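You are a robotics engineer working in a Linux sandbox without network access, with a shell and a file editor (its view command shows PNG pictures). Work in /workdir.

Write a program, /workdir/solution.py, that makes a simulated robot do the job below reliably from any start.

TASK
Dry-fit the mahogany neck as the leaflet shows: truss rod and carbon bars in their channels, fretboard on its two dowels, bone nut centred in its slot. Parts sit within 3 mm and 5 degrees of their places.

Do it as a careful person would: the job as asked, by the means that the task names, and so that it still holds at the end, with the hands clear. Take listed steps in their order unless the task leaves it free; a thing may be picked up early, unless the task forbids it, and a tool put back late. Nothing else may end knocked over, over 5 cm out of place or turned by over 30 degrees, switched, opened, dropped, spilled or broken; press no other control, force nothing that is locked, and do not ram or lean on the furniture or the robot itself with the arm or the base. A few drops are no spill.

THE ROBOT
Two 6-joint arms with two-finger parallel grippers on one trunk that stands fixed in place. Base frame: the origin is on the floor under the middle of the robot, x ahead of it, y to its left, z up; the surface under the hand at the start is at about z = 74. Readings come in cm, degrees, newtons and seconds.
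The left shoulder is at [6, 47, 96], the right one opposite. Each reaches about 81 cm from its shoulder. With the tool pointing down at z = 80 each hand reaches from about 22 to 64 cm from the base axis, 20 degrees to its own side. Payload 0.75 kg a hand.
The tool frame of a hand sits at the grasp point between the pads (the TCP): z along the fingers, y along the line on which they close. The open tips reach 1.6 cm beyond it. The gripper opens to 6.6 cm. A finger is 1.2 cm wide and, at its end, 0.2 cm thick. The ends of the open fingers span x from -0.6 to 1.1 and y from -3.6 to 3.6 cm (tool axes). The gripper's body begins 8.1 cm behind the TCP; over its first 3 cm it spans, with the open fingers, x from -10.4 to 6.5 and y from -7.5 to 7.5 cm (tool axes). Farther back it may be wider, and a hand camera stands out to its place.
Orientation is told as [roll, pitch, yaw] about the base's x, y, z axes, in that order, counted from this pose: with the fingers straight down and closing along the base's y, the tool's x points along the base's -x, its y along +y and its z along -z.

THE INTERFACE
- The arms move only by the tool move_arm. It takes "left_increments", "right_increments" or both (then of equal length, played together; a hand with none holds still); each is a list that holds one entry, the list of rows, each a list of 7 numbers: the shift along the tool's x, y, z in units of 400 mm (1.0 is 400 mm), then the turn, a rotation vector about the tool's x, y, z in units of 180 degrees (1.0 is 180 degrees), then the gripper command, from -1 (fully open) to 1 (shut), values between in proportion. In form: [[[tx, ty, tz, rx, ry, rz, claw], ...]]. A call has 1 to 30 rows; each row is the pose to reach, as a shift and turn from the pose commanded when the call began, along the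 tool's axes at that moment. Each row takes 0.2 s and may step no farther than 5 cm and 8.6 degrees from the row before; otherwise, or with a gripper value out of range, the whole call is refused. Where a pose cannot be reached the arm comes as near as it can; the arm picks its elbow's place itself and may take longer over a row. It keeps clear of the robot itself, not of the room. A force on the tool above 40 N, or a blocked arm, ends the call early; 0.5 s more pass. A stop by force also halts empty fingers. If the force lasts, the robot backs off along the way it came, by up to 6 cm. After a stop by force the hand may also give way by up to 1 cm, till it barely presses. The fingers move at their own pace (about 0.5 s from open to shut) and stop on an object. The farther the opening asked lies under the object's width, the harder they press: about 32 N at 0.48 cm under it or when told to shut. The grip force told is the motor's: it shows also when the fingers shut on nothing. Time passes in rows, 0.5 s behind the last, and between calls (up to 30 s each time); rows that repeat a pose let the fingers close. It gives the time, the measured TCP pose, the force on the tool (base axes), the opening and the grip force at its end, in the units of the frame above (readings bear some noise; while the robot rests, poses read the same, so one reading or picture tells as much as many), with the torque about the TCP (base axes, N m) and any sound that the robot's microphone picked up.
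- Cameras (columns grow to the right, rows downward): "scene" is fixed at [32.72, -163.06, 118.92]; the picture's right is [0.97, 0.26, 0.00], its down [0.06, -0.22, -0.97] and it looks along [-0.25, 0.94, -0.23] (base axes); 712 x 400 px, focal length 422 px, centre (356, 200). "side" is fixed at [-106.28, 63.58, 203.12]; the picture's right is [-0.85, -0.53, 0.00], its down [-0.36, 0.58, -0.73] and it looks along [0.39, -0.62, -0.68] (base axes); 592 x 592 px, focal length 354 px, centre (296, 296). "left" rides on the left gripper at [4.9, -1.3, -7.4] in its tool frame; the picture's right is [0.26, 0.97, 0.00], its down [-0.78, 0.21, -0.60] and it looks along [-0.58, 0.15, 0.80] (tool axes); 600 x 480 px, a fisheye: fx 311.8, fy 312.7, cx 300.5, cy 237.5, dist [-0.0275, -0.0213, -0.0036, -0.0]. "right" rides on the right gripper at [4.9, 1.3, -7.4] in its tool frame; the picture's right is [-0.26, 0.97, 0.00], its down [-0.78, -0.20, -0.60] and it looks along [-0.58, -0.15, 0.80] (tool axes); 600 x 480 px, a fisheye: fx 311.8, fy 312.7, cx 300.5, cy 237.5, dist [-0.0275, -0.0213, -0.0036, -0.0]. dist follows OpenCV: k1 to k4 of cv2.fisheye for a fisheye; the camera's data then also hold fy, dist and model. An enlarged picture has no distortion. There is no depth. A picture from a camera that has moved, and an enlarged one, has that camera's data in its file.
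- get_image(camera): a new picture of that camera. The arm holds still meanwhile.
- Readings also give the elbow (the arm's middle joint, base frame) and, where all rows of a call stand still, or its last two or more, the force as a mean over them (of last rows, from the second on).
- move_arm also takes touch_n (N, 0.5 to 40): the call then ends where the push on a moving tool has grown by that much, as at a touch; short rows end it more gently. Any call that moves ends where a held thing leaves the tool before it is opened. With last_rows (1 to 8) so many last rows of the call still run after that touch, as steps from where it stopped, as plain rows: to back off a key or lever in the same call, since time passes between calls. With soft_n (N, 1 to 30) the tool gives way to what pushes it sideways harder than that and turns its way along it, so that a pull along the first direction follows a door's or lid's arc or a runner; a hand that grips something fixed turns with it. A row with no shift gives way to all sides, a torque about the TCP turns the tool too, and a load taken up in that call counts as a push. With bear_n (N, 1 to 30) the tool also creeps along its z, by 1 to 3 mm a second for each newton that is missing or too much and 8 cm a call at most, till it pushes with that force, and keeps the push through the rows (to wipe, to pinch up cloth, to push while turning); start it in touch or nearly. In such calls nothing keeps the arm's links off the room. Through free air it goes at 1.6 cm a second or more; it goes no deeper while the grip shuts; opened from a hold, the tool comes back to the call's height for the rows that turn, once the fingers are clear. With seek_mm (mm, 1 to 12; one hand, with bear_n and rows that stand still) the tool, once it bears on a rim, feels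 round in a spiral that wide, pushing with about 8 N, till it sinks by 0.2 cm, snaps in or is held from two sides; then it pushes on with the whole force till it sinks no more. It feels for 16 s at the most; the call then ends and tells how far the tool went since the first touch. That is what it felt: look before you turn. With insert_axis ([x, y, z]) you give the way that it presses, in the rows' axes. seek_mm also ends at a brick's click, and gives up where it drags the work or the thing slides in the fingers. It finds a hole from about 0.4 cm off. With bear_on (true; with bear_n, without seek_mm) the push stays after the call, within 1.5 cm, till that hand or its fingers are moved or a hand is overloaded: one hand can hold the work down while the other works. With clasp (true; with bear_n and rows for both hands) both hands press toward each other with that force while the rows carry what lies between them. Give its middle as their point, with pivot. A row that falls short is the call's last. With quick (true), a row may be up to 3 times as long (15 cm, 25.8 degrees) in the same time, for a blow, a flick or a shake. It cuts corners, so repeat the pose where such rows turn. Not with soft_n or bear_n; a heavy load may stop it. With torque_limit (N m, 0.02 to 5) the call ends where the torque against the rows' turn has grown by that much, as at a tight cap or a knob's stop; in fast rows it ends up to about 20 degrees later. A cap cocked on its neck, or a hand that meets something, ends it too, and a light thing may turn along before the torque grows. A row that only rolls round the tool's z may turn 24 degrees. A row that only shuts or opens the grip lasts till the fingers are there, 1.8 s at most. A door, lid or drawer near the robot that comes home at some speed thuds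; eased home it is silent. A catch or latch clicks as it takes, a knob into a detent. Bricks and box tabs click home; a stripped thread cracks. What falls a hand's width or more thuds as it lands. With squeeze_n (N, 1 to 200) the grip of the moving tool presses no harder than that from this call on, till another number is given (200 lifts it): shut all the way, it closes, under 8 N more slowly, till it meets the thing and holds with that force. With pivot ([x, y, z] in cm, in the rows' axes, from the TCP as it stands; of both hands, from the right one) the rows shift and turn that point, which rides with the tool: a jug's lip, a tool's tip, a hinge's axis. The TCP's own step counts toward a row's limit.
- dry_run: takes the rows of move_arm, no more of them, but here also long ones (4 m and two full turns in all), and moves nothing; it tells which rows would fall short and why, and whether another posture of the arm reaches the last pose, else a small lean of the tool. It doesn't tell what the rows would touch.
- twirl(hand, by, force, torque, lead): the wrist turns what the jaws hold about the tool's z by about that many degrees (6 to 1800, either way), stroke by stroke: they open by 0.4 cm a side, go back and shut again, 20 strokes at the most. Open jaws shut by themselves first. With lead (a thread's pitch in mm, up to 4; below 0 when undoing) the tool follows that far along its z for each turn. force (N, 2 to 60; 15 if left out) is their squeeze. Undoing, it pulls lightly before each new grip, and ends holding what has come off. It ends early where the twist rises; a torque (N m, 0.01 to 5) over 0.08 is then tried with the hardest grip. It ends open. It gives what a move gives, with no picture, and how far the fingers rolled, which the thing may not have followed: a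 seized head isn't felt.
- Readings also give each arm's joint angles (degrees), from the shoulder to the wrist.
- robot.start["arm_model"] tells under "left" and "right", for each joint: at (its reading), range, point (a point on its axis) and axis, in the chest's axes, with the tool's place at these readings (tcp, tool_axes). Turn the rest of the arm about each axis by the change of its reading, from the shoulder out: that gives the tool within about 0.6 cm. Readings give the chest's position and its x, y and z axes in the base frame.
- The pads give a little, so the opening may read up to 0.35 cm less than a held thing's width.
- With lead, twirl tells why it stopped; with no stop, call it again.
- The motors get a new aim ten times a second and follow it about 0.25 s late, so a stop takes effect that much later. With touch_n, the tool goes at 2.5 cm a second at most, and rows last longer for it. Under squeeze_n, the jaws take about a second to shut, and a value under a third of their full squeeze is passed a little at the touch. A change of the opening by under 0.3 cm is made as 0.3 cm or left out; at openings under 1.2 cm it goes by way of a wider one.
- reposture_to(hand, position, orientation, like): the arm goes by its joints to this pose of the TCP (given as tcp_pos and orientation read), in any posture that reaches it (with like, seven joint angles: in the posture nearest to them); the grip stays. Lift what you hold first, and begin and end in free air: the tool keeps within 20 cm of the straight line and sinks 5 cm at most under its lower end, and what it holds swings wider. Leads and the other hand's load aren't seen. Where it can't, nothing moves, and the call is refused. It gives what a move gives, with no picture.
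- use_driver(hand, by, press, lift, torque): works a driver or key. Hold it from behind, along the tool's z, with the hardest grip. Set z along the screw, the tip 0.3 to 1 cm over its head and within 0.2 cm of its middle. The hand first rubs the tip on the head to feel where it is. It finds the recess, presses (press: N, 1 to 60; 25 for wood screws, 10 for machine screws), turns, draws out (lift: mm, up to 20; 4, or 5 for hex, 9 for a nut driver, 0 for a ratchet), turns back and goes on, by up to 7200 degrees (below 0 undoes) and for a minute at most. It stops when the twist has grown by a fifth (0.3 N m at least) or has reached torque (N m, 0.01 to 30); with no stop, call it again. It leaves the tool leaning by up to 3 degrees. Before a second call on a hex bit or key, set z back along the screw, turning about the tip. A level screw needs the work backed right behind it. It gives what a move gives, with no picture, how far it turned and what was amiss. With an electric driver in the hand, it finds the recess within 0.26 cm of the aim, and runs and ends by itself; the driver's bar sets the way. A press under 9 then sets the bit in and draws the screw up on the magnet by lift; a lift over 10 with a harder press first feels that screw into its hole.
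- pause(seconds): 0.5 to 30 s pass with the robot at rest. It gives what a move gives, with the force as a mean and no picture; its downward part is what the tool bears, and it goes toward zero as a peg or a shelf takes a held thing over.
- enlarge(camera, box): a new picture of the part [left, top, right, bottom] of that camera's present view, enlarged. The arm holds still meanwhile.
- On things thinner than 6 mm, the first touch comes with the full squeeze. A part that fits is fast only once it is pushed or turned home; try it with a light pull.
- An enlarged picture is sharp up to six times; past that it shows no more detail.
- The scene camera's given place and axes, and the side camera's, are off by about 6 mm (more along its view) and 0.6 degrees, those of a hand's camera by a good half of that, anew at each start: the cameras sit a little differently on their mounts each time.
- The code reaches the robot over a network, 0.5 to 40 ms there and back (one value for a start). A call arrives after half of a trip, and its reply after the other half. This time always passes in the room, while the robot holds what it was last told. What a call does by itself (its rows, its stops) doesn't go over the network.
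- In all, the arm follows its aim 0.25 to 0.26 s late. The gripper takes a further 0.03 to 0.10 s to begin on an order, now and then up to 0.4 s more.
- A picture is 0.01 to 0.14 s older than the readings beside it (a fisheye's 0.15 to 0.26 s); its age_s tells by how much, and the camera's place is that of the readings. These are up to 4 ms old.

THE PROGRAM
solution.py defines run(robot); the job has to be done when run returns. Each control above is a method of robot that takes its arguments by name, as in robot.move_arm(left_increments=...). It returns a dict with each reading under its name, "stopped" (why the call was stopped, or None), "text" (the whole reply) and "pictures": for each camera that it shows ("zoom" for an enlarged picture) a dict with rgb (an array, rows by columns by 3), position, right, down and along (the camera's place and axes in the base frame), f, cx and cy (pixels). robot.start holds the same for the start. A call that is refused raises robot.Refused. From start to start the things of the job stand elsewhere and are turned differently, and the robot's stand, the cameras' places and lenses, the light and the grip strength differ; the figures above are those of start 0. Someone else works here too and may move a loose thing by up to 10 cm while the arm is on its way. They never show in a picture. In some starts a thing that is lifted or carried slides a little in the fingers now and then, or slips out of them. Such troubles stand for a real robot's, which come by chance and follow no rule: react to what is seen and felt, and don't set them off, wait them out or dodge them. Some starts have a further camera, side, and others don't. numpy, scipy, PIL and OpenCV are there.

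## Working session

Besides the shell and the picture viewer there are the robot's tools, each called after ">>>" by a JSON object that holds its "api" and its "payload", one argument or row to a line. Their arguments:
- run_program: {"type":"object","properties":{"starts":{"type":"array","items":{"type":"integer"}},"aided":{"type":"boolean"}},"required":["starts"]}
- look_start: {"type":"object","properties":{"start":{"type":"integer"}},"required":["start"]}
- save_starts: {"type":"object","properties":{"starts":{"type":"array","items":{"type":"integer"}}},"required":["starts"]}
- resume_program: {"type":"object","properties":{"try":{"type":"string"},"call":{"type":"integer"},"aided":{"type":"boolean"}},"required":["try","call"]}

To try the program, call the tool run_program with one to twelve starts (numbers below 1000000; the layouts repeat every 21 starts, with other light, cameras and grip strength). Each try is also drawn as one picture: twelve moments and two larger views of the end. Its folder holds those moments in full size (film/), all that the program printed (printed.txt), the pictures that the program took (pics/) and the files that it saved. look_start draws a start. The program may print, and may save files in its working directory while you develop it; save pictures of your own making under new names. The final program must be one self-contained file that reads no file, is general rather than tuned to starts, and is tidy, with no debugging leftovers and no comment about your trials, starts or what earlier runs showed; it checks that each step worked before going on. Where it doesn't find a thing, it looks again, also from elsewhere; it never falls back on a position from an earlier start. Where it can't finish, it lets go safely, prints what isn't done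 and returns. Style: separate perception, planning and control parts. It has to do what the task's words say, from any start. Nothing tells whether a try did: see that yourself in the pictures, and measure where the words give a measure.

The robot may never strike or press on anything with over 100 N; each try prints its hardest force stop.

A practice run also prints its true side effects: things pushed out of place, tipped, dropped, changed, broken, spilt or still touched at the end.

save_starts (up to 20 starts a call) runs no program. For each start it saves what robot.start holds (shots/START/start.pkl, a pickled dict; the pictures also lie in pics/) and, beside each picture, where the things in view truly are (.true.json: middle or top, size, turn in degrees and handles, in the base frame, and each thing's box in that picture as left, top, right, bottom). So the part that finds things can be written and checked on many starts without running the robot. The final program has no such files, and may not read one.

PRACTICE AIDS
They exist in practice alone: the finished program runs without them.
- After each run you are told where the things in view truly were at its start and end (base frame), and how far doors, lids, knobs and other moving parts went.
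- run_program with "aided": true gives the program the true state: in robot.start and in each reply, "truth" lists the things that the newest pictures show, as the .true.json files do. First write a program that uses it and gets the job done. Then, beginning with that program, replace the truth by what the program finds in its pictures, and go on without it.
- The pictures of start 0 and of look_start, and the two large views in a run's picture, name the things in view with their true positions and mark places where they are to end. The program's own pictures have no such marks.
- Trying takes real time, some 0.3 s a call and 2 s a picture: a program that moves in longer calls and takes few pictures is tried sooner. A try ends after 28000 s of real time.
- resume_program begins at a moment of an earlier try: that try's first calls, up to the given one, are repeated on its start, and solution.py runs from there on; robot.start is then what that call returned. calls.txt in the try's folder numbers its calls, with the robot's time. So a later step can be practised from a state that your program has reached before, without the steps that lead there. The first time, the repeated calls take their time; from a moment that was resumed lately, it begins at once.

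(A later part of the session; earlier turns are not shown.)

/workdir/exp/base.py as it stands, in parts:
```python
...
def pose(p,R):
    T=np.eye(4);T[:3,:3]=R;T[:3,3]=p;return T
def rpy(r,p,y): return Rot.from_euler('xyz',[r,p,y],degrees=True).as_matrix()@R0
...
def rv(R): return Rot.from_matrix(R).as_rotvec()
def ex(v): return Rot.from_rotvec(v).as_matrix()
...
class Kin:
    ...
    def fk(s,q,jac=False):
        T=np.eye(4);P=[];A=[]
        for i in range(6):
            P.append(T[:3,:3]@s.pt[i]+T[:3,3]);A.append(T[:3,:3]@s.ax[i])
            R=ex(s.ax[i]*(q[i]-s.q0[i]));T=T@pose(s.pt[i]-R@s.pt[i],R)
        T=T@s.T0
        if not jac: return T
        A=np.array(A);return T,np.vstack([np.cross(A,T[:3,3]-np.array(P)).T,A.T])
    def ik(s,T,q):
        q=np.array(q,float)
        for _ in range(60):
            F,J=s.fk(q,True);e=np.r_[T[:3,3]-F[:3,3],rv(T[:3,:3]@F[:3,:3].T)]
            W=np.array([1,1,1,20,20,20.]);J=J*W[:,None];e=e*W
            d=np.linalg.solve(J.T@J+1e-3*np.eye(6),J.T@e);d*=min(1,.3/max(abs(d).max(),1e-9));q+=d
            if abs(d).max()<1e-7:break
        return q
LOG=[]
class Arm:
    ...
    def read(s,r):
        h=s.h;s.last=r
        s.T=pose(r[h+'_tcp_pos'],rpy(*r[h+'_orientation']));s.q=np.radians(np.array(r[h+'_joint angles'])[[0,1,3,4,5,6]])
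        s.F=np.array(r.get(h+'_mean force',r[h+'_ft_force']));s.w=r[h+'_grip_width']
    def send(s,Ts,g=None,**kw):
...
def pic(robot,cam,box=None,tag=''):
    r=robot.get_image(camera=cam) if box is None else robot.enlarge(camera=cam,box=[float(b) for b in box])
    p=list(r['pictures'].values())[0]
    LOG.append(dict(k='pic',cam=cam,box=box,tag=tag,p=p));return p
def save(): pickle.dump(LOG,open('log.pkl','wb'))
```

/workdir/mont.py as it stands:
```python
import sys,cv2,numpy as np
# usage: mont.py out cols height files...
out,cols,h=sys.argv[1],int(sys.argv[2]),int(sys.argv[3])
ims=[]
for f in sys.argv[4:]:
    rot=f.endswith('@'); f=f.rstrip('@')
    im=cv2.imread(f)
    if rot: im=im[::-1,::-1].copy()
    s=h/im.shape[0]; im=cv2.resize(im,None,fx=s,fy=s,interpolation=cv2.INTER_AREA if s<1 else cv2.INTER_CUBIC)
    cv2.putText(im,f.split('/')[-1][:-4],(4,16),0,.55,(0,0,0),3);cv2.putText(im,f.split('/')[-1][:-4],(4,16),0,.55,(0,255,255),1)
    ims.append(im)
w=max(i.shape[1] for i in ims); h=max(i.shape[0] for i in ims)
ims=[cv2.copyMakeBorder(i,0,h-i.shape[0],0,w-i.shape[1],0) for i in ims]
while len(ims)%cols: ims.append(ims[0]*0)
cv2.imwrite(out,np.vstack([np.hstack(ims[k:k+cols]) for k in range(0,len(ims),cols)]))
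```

View /workdir/v/a.jpg

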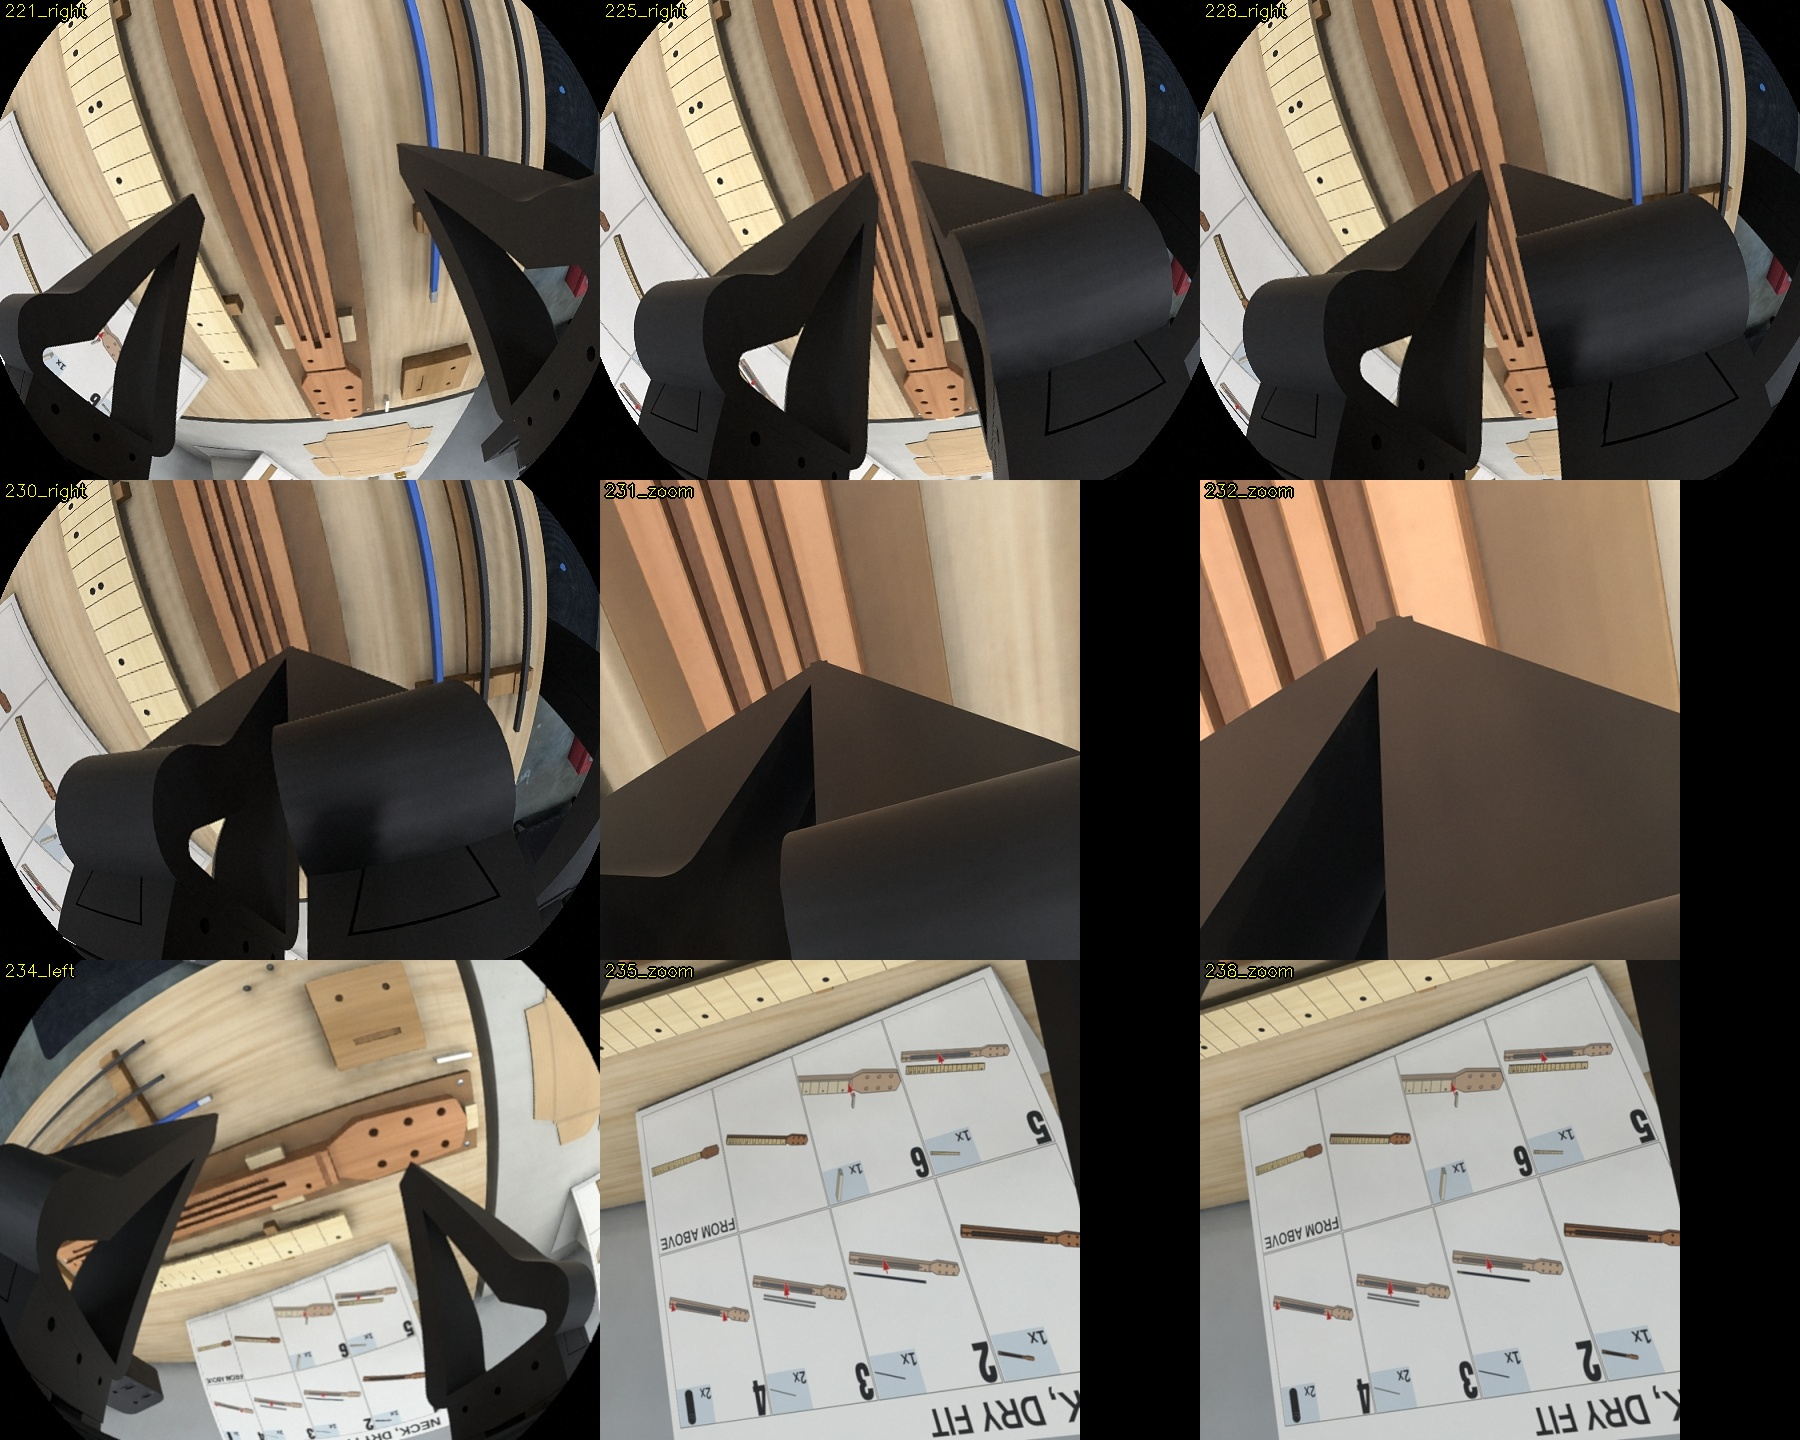

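```bash
cd /workdir; cat > /tmp/a.py <<'E'
exec(open('exp/base.py').read())
L=pickle.load(open('runs/004_start0/log.pkl','rb'))
for e in L[-7:]:
    if e['k']=='move': print(e['cmd'][:3,3],np.degrees(e['qc'])); print('\n'.join(l for l in e['r']['text'].split('\n') if not l.startswith('right')))
st=L[0]['s'];kin=Kin(st['arm_model']['right'],np.array(st['chest position']))
for e in L[1:200:12]:
    r=e['r'];q=np.radians(np.array(r['right_joint angles'])[[0,1,3,4,5,6]])
    T=kin.fk(q);print(T[:3,3]-r['right_tcp_pos'],np.degrees(rv(T[:3,:3]@rpy(*r['right_orientation']).T)),r['right_ft_force'],r['chest position'])
E
python3 /tmp/a.py
```

```text
[50.  0. 92.] [ 46.89   63.66   13.6    -0.024 102.772 -43.117]
t: 154.5
left_tcp_pos: [40.71, 2.2, 96.59]
left_orientation: [0.5, 0.8, -35.2]
left_ft_force: [-2.7, 3.3, 0.2]
left_torque: [0.02, -0.05, 0.07]
left_grip_width: 6.61
left_grasp_force: 0.0
left_joint angles: [52.3, 57.8, 0.0, 13.6, -0.2, 109.6, 17.0]
left_elbow: [23.5, 24.4, 107.0]
left hand out of reach, approached as far as the arm can: row 6 (row 6: the arm is stretched; short by 1.2 cm and 6.0 degrees)
left joints allow a turn about the tool's z of: [190.0, -150.0]
chest position: [-0.02, 0.01, 95.98]
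chest axes: [[1.0, 0.0, 0.0], [0.0, 1.0, 0.0], [0.0, 0.0, 1.0]]
[30. -5. 92.] [65.205 52.379 33.044  0.02  94.626 20.164]
t: 155.4
left_tcp_pos: [40.7, 2.18, 96.6]
left_orientation: [0.4, 0.8, -35.5]
left_ft_force: [-1.2, 1.7, 1.4]
left_torque: [0.0, -0.03, 0.0]
left_grip_width: 6.61
left_grasp_force: 0.0
left_joint angles: [52.3, 57.8, 0.0, 13.5, -0.2, 109.6, 16.7]
left_elbow: [23.48, 24.42, 106.9]
left hand out of reach, approached as far as the arm can: row 1 (row 1: the arm is stretched; short by 2.8 cm and 6.0 degrees)
left joints allow a turn about the tool's z of: [190.0, -150.0]
chest position: [-0.02, 0.01, 95.98]
chest axes: [[1.0, 0.0, 0.0], [0.0, 1.0, 0.0], [0.0, 0.0, 1.0]]
[-0.04   0.029 -0.018] [ 0.018  0.009 -0.042] [-6.7, -2.8, -0.3] [-0.02, 0.01, 95.98]
[-0.035  0.035 -0.039] [-0.026  0.02   0.024] [0.8, 0.7, 1.0] [-0.02, 0.01, 95.98]
[-0.035  0.043 -0.046] [-0.005 -0.022  0.024] [-3.3, -1.4, 1.3] [-0.02, 0.01, 95.98]
[-0.001  0.019 -0.004] [ 0.077  0.003 -0.039] [-3.6, -3.0, 0.6] [-0.02, 0.01, 95.98]
[-0.011 -0.019 -0.029] [ 0.014  0.04  -0.064] [0.0, -0.8, -2.2] [-0.02, 0.01, 95.98]
[-0.046  0.034 -0.022] [0.033 0.004 0.025] [2.8, 1.4, 0.7] [-0.02, 0.01, 95.98]
[-0.012  0.001 -0.013] [ 0.018  0.018 -0.129] [1.7, -0.6, 1.6] [-0.02, 0.01, 95.98]
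[ 0.011  0.009 -0.026] [-0.006 -0.006 -0.01 ] [-5.5, -1.4, -1.3] [-0.02, 0.01, 95.98]
[-0.007  0.03   0.026] [ 0.049 -0.017 -0.11 ] [2.3, 1.2, 0.9] [-0.02, 0.01, 95.98]
[ 0.007 -0.03   0.001] [-0.014 -0.055 -0.006] [2.6, 1.6, 0.7] [-0.02, 0.01, 95.98]
[-0.013  0.019  0.021] [ 0.063 -0.043 -0.026] [1.0, 0.6, 0.0] [-0.02, 0.01, 95.98]
[-0.038 -0.025 -0.065] [-0.038  0.15  -0.1  ] [1.3, 1.0, 0.6] [-0.02, 0.01, 95.98]
[ 0.023 -0.014 -0.046] [-0.023  0.004 -0.041] [-2.8, -0.9, -0.9] [-0.02, 0.01, 95.98]
[ 0.029 -0.017 -0.009] [ 0.066 -0.047  0.003] [-0.9, 0.4, -0.1] [-0.02, 0.01, 95.98]
[-0.02  -0.007 -0.028] [-0.037  0.032 -0.009] [1.0, 1.4, 0.9] [-0.02, 0.01, 95.98]
[-0.006 -0.021 -0.036] [-0.041  0.076 -0.075] [-2.0, -1.2, -1.0] [-0.02, 0.01, 95.98]
[-0.001 -0.019 -0.027] [ 0.013 -0.037 -0.074] [-2.0, -1.3, 0.2] [-0.02, 0.01, 95.98]
```

```bash
cd /workdir
cat >> exp/base.py <<'E'
SH={'left':np.array([6,47,96.]),'right':np.array([6,-47,96.])}
def tilted(p,yaw,tilt,h,about=None):
    d=np.array(p[:2])-SH[h][:2];a=np.arctan2(d[1],d[0]) if about is None else np.radians(about)
    return pose(p,ex(np.radians(tilt)*np.array([np.sin(a),-np.cos(a),0]))@rpy(0,0,yaw))
def reach(T,h): return np.linalg.norm(T[:3,3]-19.97*T[:3,2]-SH[h])
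def jgo(A,T,g=None,hold=0):
    q1=A.kin.ik(T,A.qc);n=1
    while True:
        Ts=[A.kin.fk(A.qc+(q1-A.qc)*k/n) for k in range(n+1)]
        if all(np.linalg.norm(a[:3,3]-b[:3,3])<4 and np.linalg.norm(rv(a[:3,:3].T@b[:3,:3]))<.13 for a,b in zip(Ts,Ts[1:])):break
        n+=1
    Ts=Ts[1:]+[Ts[-1]]*hold
    for i in range(0,len(Ts),30): r=A.send(Ts[i:i+30],g)
    for k in r:
        if 'reach' in k:print(k,r[k])
    return r
def project(p,X):
    d=(np.atleast_2d(X)-p['position'])@np.array([p['right'],p['down'],p['along']]).T
    if p.get('model')=='fisheye':
        r=np.hypot(d[:,0],d[:,1]);t=np.arctan2(r,d[:,2]);k=p['dist'];td=t*(1+k[0]*t**2+k[1]*t**4+k[2]*t**6+k[3]*t**8)
        return np.c_[p['cx']+p['f']*td*d[:,0]/r,p['cy']+p['fy']*td*d[:,1]/r]
    return np.c_[p['cx']+p['f']*d[:,0]/d[:,2],p['cy']+p['f']*d[:,1]/d[:,2]]
def zoom(robot,cam,p,X,half,tag=''):
    u=project(p,X)[0];H,W=p['rgb'].shape[:2]
    u=np.clip(u,half,[W-half,H-half]);return pic(robot,cam,[u[0]-half,u[1]-half,u[0]+half,u[1]+half],tag)
E
cat > exp/e2.py <<'E'
def run(robot):
    R=Arm(robot,'right');L=Arm(robot,'left');A={'left':L,'right':R}
    LOG.append(dict(k='start',s={k:v for k,v in robot.start.items() if k!='pictures'}))
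    N=np.array([48,-20.4,77.1]);rng=np.random.default_rng(0)
    jgo(L,tilted([30,40,100],0,0,'left'))
    for h in ('right','left'):
        a=A[h];s=1 if h=='left' else -1
        # near top-down views with zooms
        for y in ([-48,-36,-24,-12] if h=='right' else [-2,8]):
            jgo(a,tilted([44,y,90 if h=='right' else 88],0,0 if h=='right' else 15,h,-90),hold=3)
            p=pic(robot,h,tag='top')
            for X in ([48,y-4,77],[48,y+4,77],[60,y,76],[36,y,76]): zoom(robot,h,p,X,55,'topz')
        n=0
        while n<30:
            P=[rng.uniform(32,56),rng.uniform(-48,-5) if h=='right' else rng.uniform(-12,15),rng.uniform(84,98)]
            T=tilted(P,rng.uniform(-30,100)*-s,rng.uniform(0,35),h)
            if reach(T,h)>59.5:continue
            q=a.kin.ik(T,a.qc)
            if abs(q[3])>1.5 or abs(q[5])>2.6 or q[4]<.3:continue
            n+=1;jgo(a,T,hold=3);pic(robot,h,tag='cal')
        jgo(a,tilted([30,40*s,100],0,0,h))
    # outside views of the right gripper
    jgo(L,tilted([36,12,92],-80,35,'left',-90))
    for yaw,g in ((0,-1),(90,-1),(90,1),(0,1)):
        jgo(R,tilted([40,-14,88],yaw,0,'right'),g,hold=3)
        p=pic(robot,'left',tag='grip');zoom(robot,'left',p,[40,-14,93],110,'grip');zoom(robot,'left',p,[40,-14,88],45,'grip')
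        zoom(robot,'scene',robot.start['pictures']['scene'],[40,-14,97],55,'grip')
    save()
E
cat exp/base.py exp/e2.py > solution.py
```

```text
(no output)
```

>>> {"api": "run_program", "payload": {
  "starts": [3]
}}

```text
start 3: the program ran to its end; ended at 200 s after 180 calls; force stops 0; side effects: none; picture: runs/005_start3/film.png
truly, at the start (base frame, cm): blue truss rod middle [37.6, -26.8, 75.8], turned -83.0 degrees; carbon bar middle [29.3, -27.8, 75.7], turned -83.0 degrees; carbon bar middle [33.5, -27.3, 75.7], turned -83.0 degrees; dotted fretboard middle [60.4, -31.2, 75.7], turned -87.0 degrees; black dowel middle [53.9, -1.7, 74.9], turned -90.0 degrees; black dowel middle [41.4, 2.2, 74.9], turned 89.0 degrees; bone top nut middle [29.3, 12.9, 74.6], turned 49.0 degrees; dowel block middle [34.5, 4.0, 75.0], turned -90.0 degrees; rod rest middle [33.5, -27.3, 74.8], turned -83.0 degrees; mahogany neck middle [48.0, -20.4, 76.0], turned -90.0 degrees; brown pickup box lid flap middle [44.5, 26.2, 74.1], turned to 0.0 degrees (shut 90.0, open 0.0); fretboard rest middle [60.4, -31.2, 74.7], turned -87.0 degrees; gold speed knob middle [38.5, -62.3, 76.5], turned 90.0 degrees; gold speed knob middle [32.7, -62.3, 76.5], turned 90.0 degrees; thumbwheel post middle [44.3, -62.5, 76.5], turned 90.0 degrees; brown pickup box right lid wing middle [33.3, 35.7, 74.1], turned to 0.0 degrees (shut 90.0, open 0.0)
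truly, at the end (base frame, cm): blue truss rod middle [37.6, -26.8, 75.8], turned -83.0 degrees; carbon bar middle [29.3, -27.8, 75.7], turned -83.0 degrees; carbon bar middle [33.5, -27.3, 75.7], turned -83.0 degrees; dotted fretboard middle [60.4, -31.2, 75.7], turned -87.0 degrees; black dowel middle [53.9, -1.7, 74.9], turned -90.0 degrees; black dowel middle [41.4, 2.2, 74.9], turned 89.0 degrees; bone top nut middle [29.3, 12.9, 74.6], turned 49.0 degrees; mahogany neck middle [48.0, -20.4, 76.0], turned -90.0 degrees; dowel block middle [34.5, 4.0, 75.0], turned -90.0 degrees; rod rest middle [33.5, -27.3, 74.8], turned -83.0 degrees; brown pickup box lid flap middle [44.5, 26.2, 74.1], turned to 0.0 degrees (shut 90.0, open 0.0); brown pickup box right lid wing middle [33.3, 35.7, 74.1], turned to 0.0 degrees (shut 90.0, open 0.0); fretboard rest middle [60.4, -31.2, 74.7], turned -87.0 degrees; brown pickup box lid middle [44.5, 36.0, 74.1], turned to 0.0 degrees (shut 90.0, open 0.0); brown pickup box left lid wing middle [55.7, 35.7, 74.1], turned to 0.0 degrees (shut 90.0, open 0.0); brown pickup box right back ear middle [32.2, 46.4, 74.1], turned to 0.0 degrees (shut 90.0, open 0.0)
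truly, parts that move: brown pickup box lid flap turns from 90 (shut) to 0 (open) degrees: 0 at the start, 0 to 0 on the way, 0 at the end; brown pickup box right lid wing turns from 90 (shut) to 0 (open) degrees: 0 at the start, 0 to 0 on the way, 0 at the end; brown pickup box right back ear turns from 90 (shut) to 0 (open) degrees: 0 at the start, 0 to 0 on the way, 0 at the end; brown pickup box lid turns from 90 (shut) to 0 (open) degrees: 0 at the start, 0 to 0 on the way, 0 at the end; brown pickup box back wall turns from 90 (shut) to 0 (open) degrees: -0 at the start, -0 to -0 on the way, -0 at the end; brown pickup box right side turns from 90 (shut) to 0 (open) degrees: 0 at the start, 0 to 0 on the way, 0 at the end; brown pickup box left lid wing turns from 90 (shut) to 0 (open) degrees: 0 at the start, 0 to 0 on the way, 0 at the end; brown pickup box left back ear turns from 90 (shut) to 0 (open) degrees: 0 at the start, 0 to 0 on the way, 0 at the end
```

```bash
cd /workdir; p=runs/005_start3/pics; python3 mont.py v/a.jpg 4 450 $(ls $p/*.png | sort | tail -16); python3 mont.py v/b.jpg 4 450 $(ls $p/*.png | sort | sed -n '5,16p')
```

```text
(no output)
```

View /workdir/v/a.jpg

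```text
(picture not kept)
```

```bash
cd /workdir; cat > /tmp/a.py <<'E'
exec(open('exp/base.py').read())
L=pickle.load(open('runs/005_start3/log.pkl','rb'))
P=[e for e in L if e['k']=='pic' and e['tag'].startswith('top')]
for i,e in enumerate(P):
    cv2.imwrite(f'v/t{i:02d}.png',e['p']['rgb'][...,::-1])
print(len(P))
E
python3 /tmp/a.py; python3 mont.py v/b.jpg 3 600 v/t01.png v/t02.png v/t03.png v/t21.png v/t22.png v/t27.png
```

```text
30
```

View /workdir/v/b.jpg

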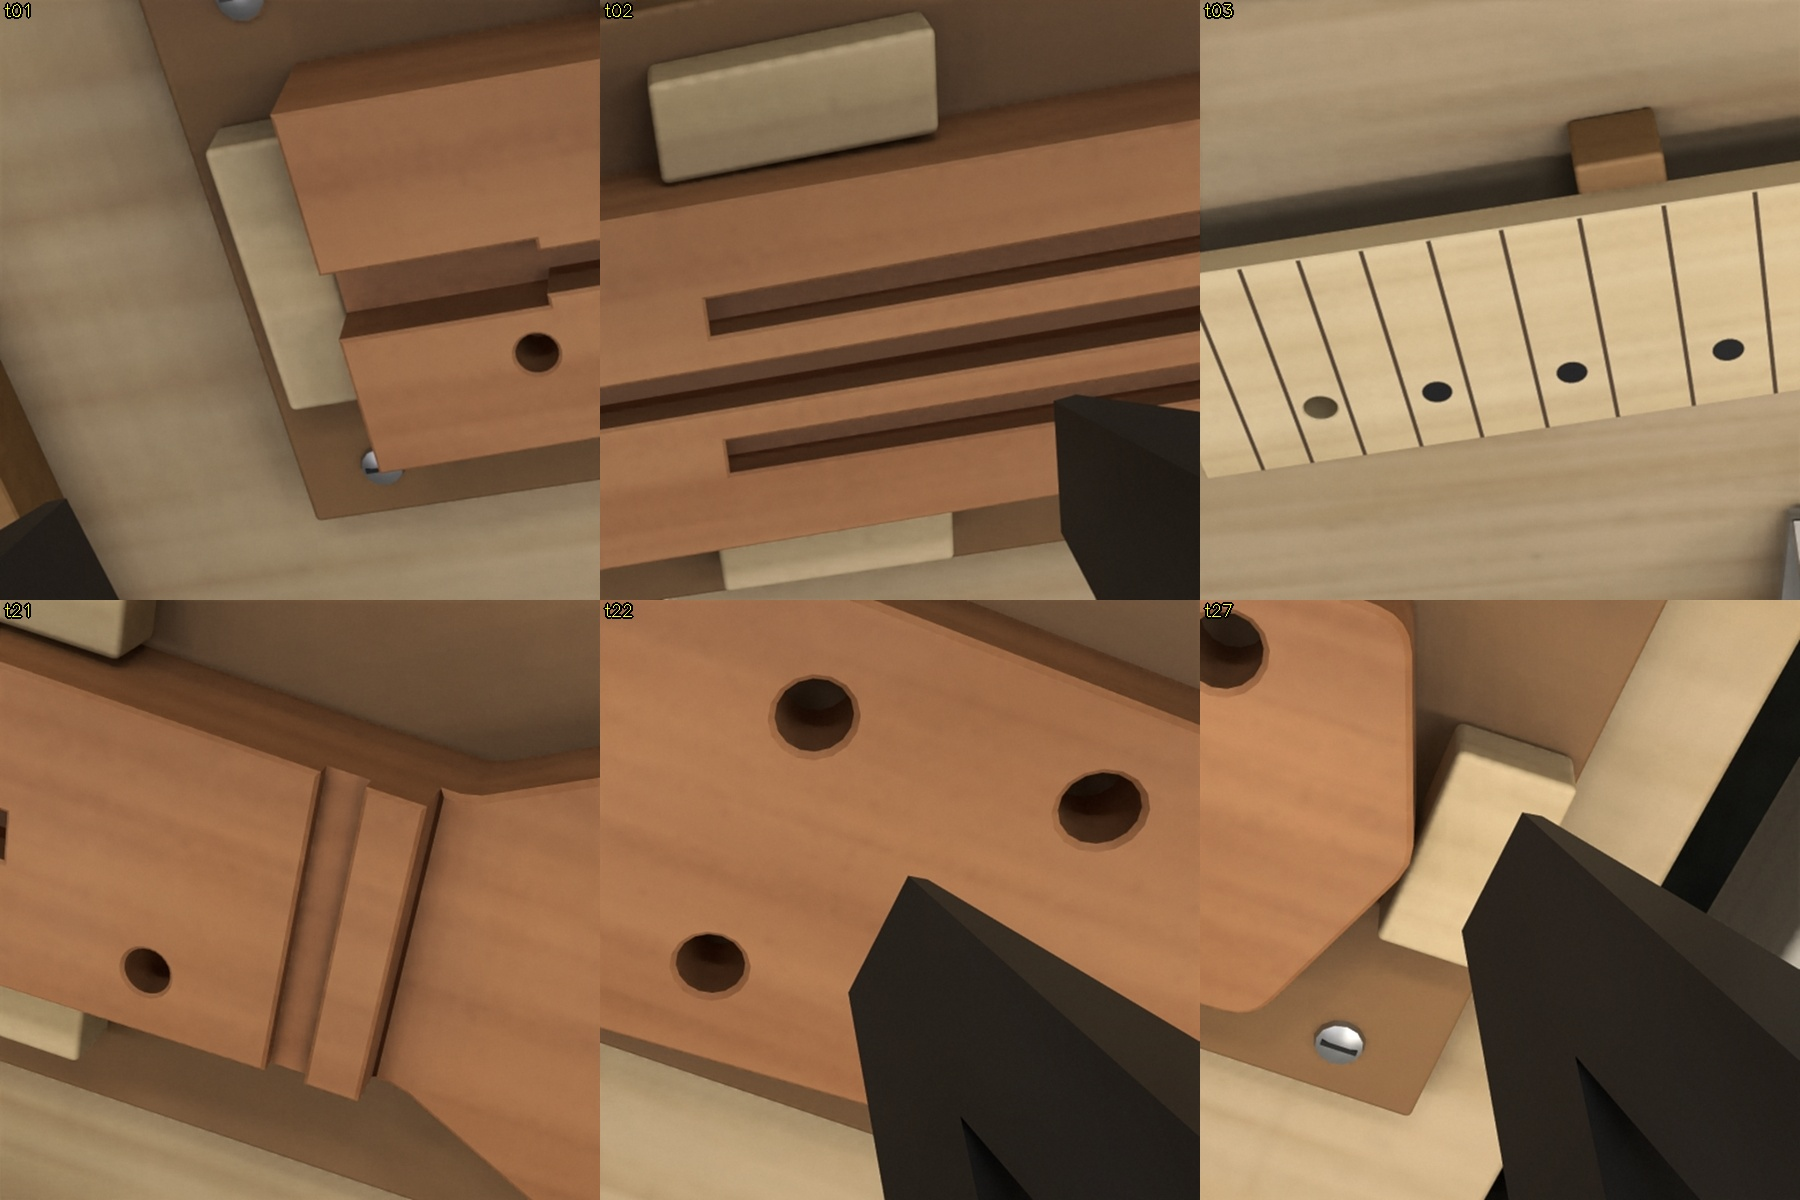

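```bash
cd /workdir; cat > exp/vis.py <<'E'
def ortho(p,z,xr,yr,res):
    """rows = x ascending, cols = y ascending"""
    xs=np.arange(xr[0],xr[1],res);ys=np.arange(yr[0],yr[1],res)
    X,Y=np.meshgrid(xs,ys,indexing='ij');P=np.c_[X.ravel(),Y.ravel(),np.full(X.size,z)]
    u=project(p,P).astype(np.float32);u[(P-p['position'])@p['along']<0.5]=-10
    u=u.reshape(*X.shape,2)-.5
    return cv2.remap(p['rgb'],u[...,0],u[...,1],cv2.INTER_LINEAR)
def grid(im,xr,yr,res,step=1):
    im=np.ascontiguousarray(im[...,::-1])
    for x in np.arange(np.ceil(xr[0]),xr[1],step):
        r=int(round((x-xr[0])/res));im[r,::4]=(255,255,0);cv2.putText(im,'%g'%x,(0,r),0,.4,(255,255,255))
    for y in np.arange(np.ceil(yr[0]),yr[1],step):
        c=int(round((y-yr[0])/res));im[::4,c]=(255,255,0);cv2.putText(im,'%g'%y,(c,10),0,.35,(255,255,255))
    return im
E
cat > /tmp/a.py <<'E'
exec(open('exp/base.py').read());exec(open('exp/vis.py').read())
L=pickle.load(open('runs/005_start3/log.pkl','rb'))
P=[e['p'] for e in L if e['k']=='pic' and e['tag'].startswith('top')]
out=[]
for k in (0,10,20):
    xr=(41,66);yr=(-58,16);res=.04
    im=ortho(P[k],77.1,xr,yr,res)
    for j in range(1,5):
        o=ortho(P[k+j],77.1,xr,yr,res);m=o.sum(2)>0;im[m]=o[m]
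    out.append(grid(im,xr,yr,res,2))
cv2.imwrite('v/a.jpg',np.vstack(out))
E
python3 /tmp/a.py
```

```text
(no output)
```

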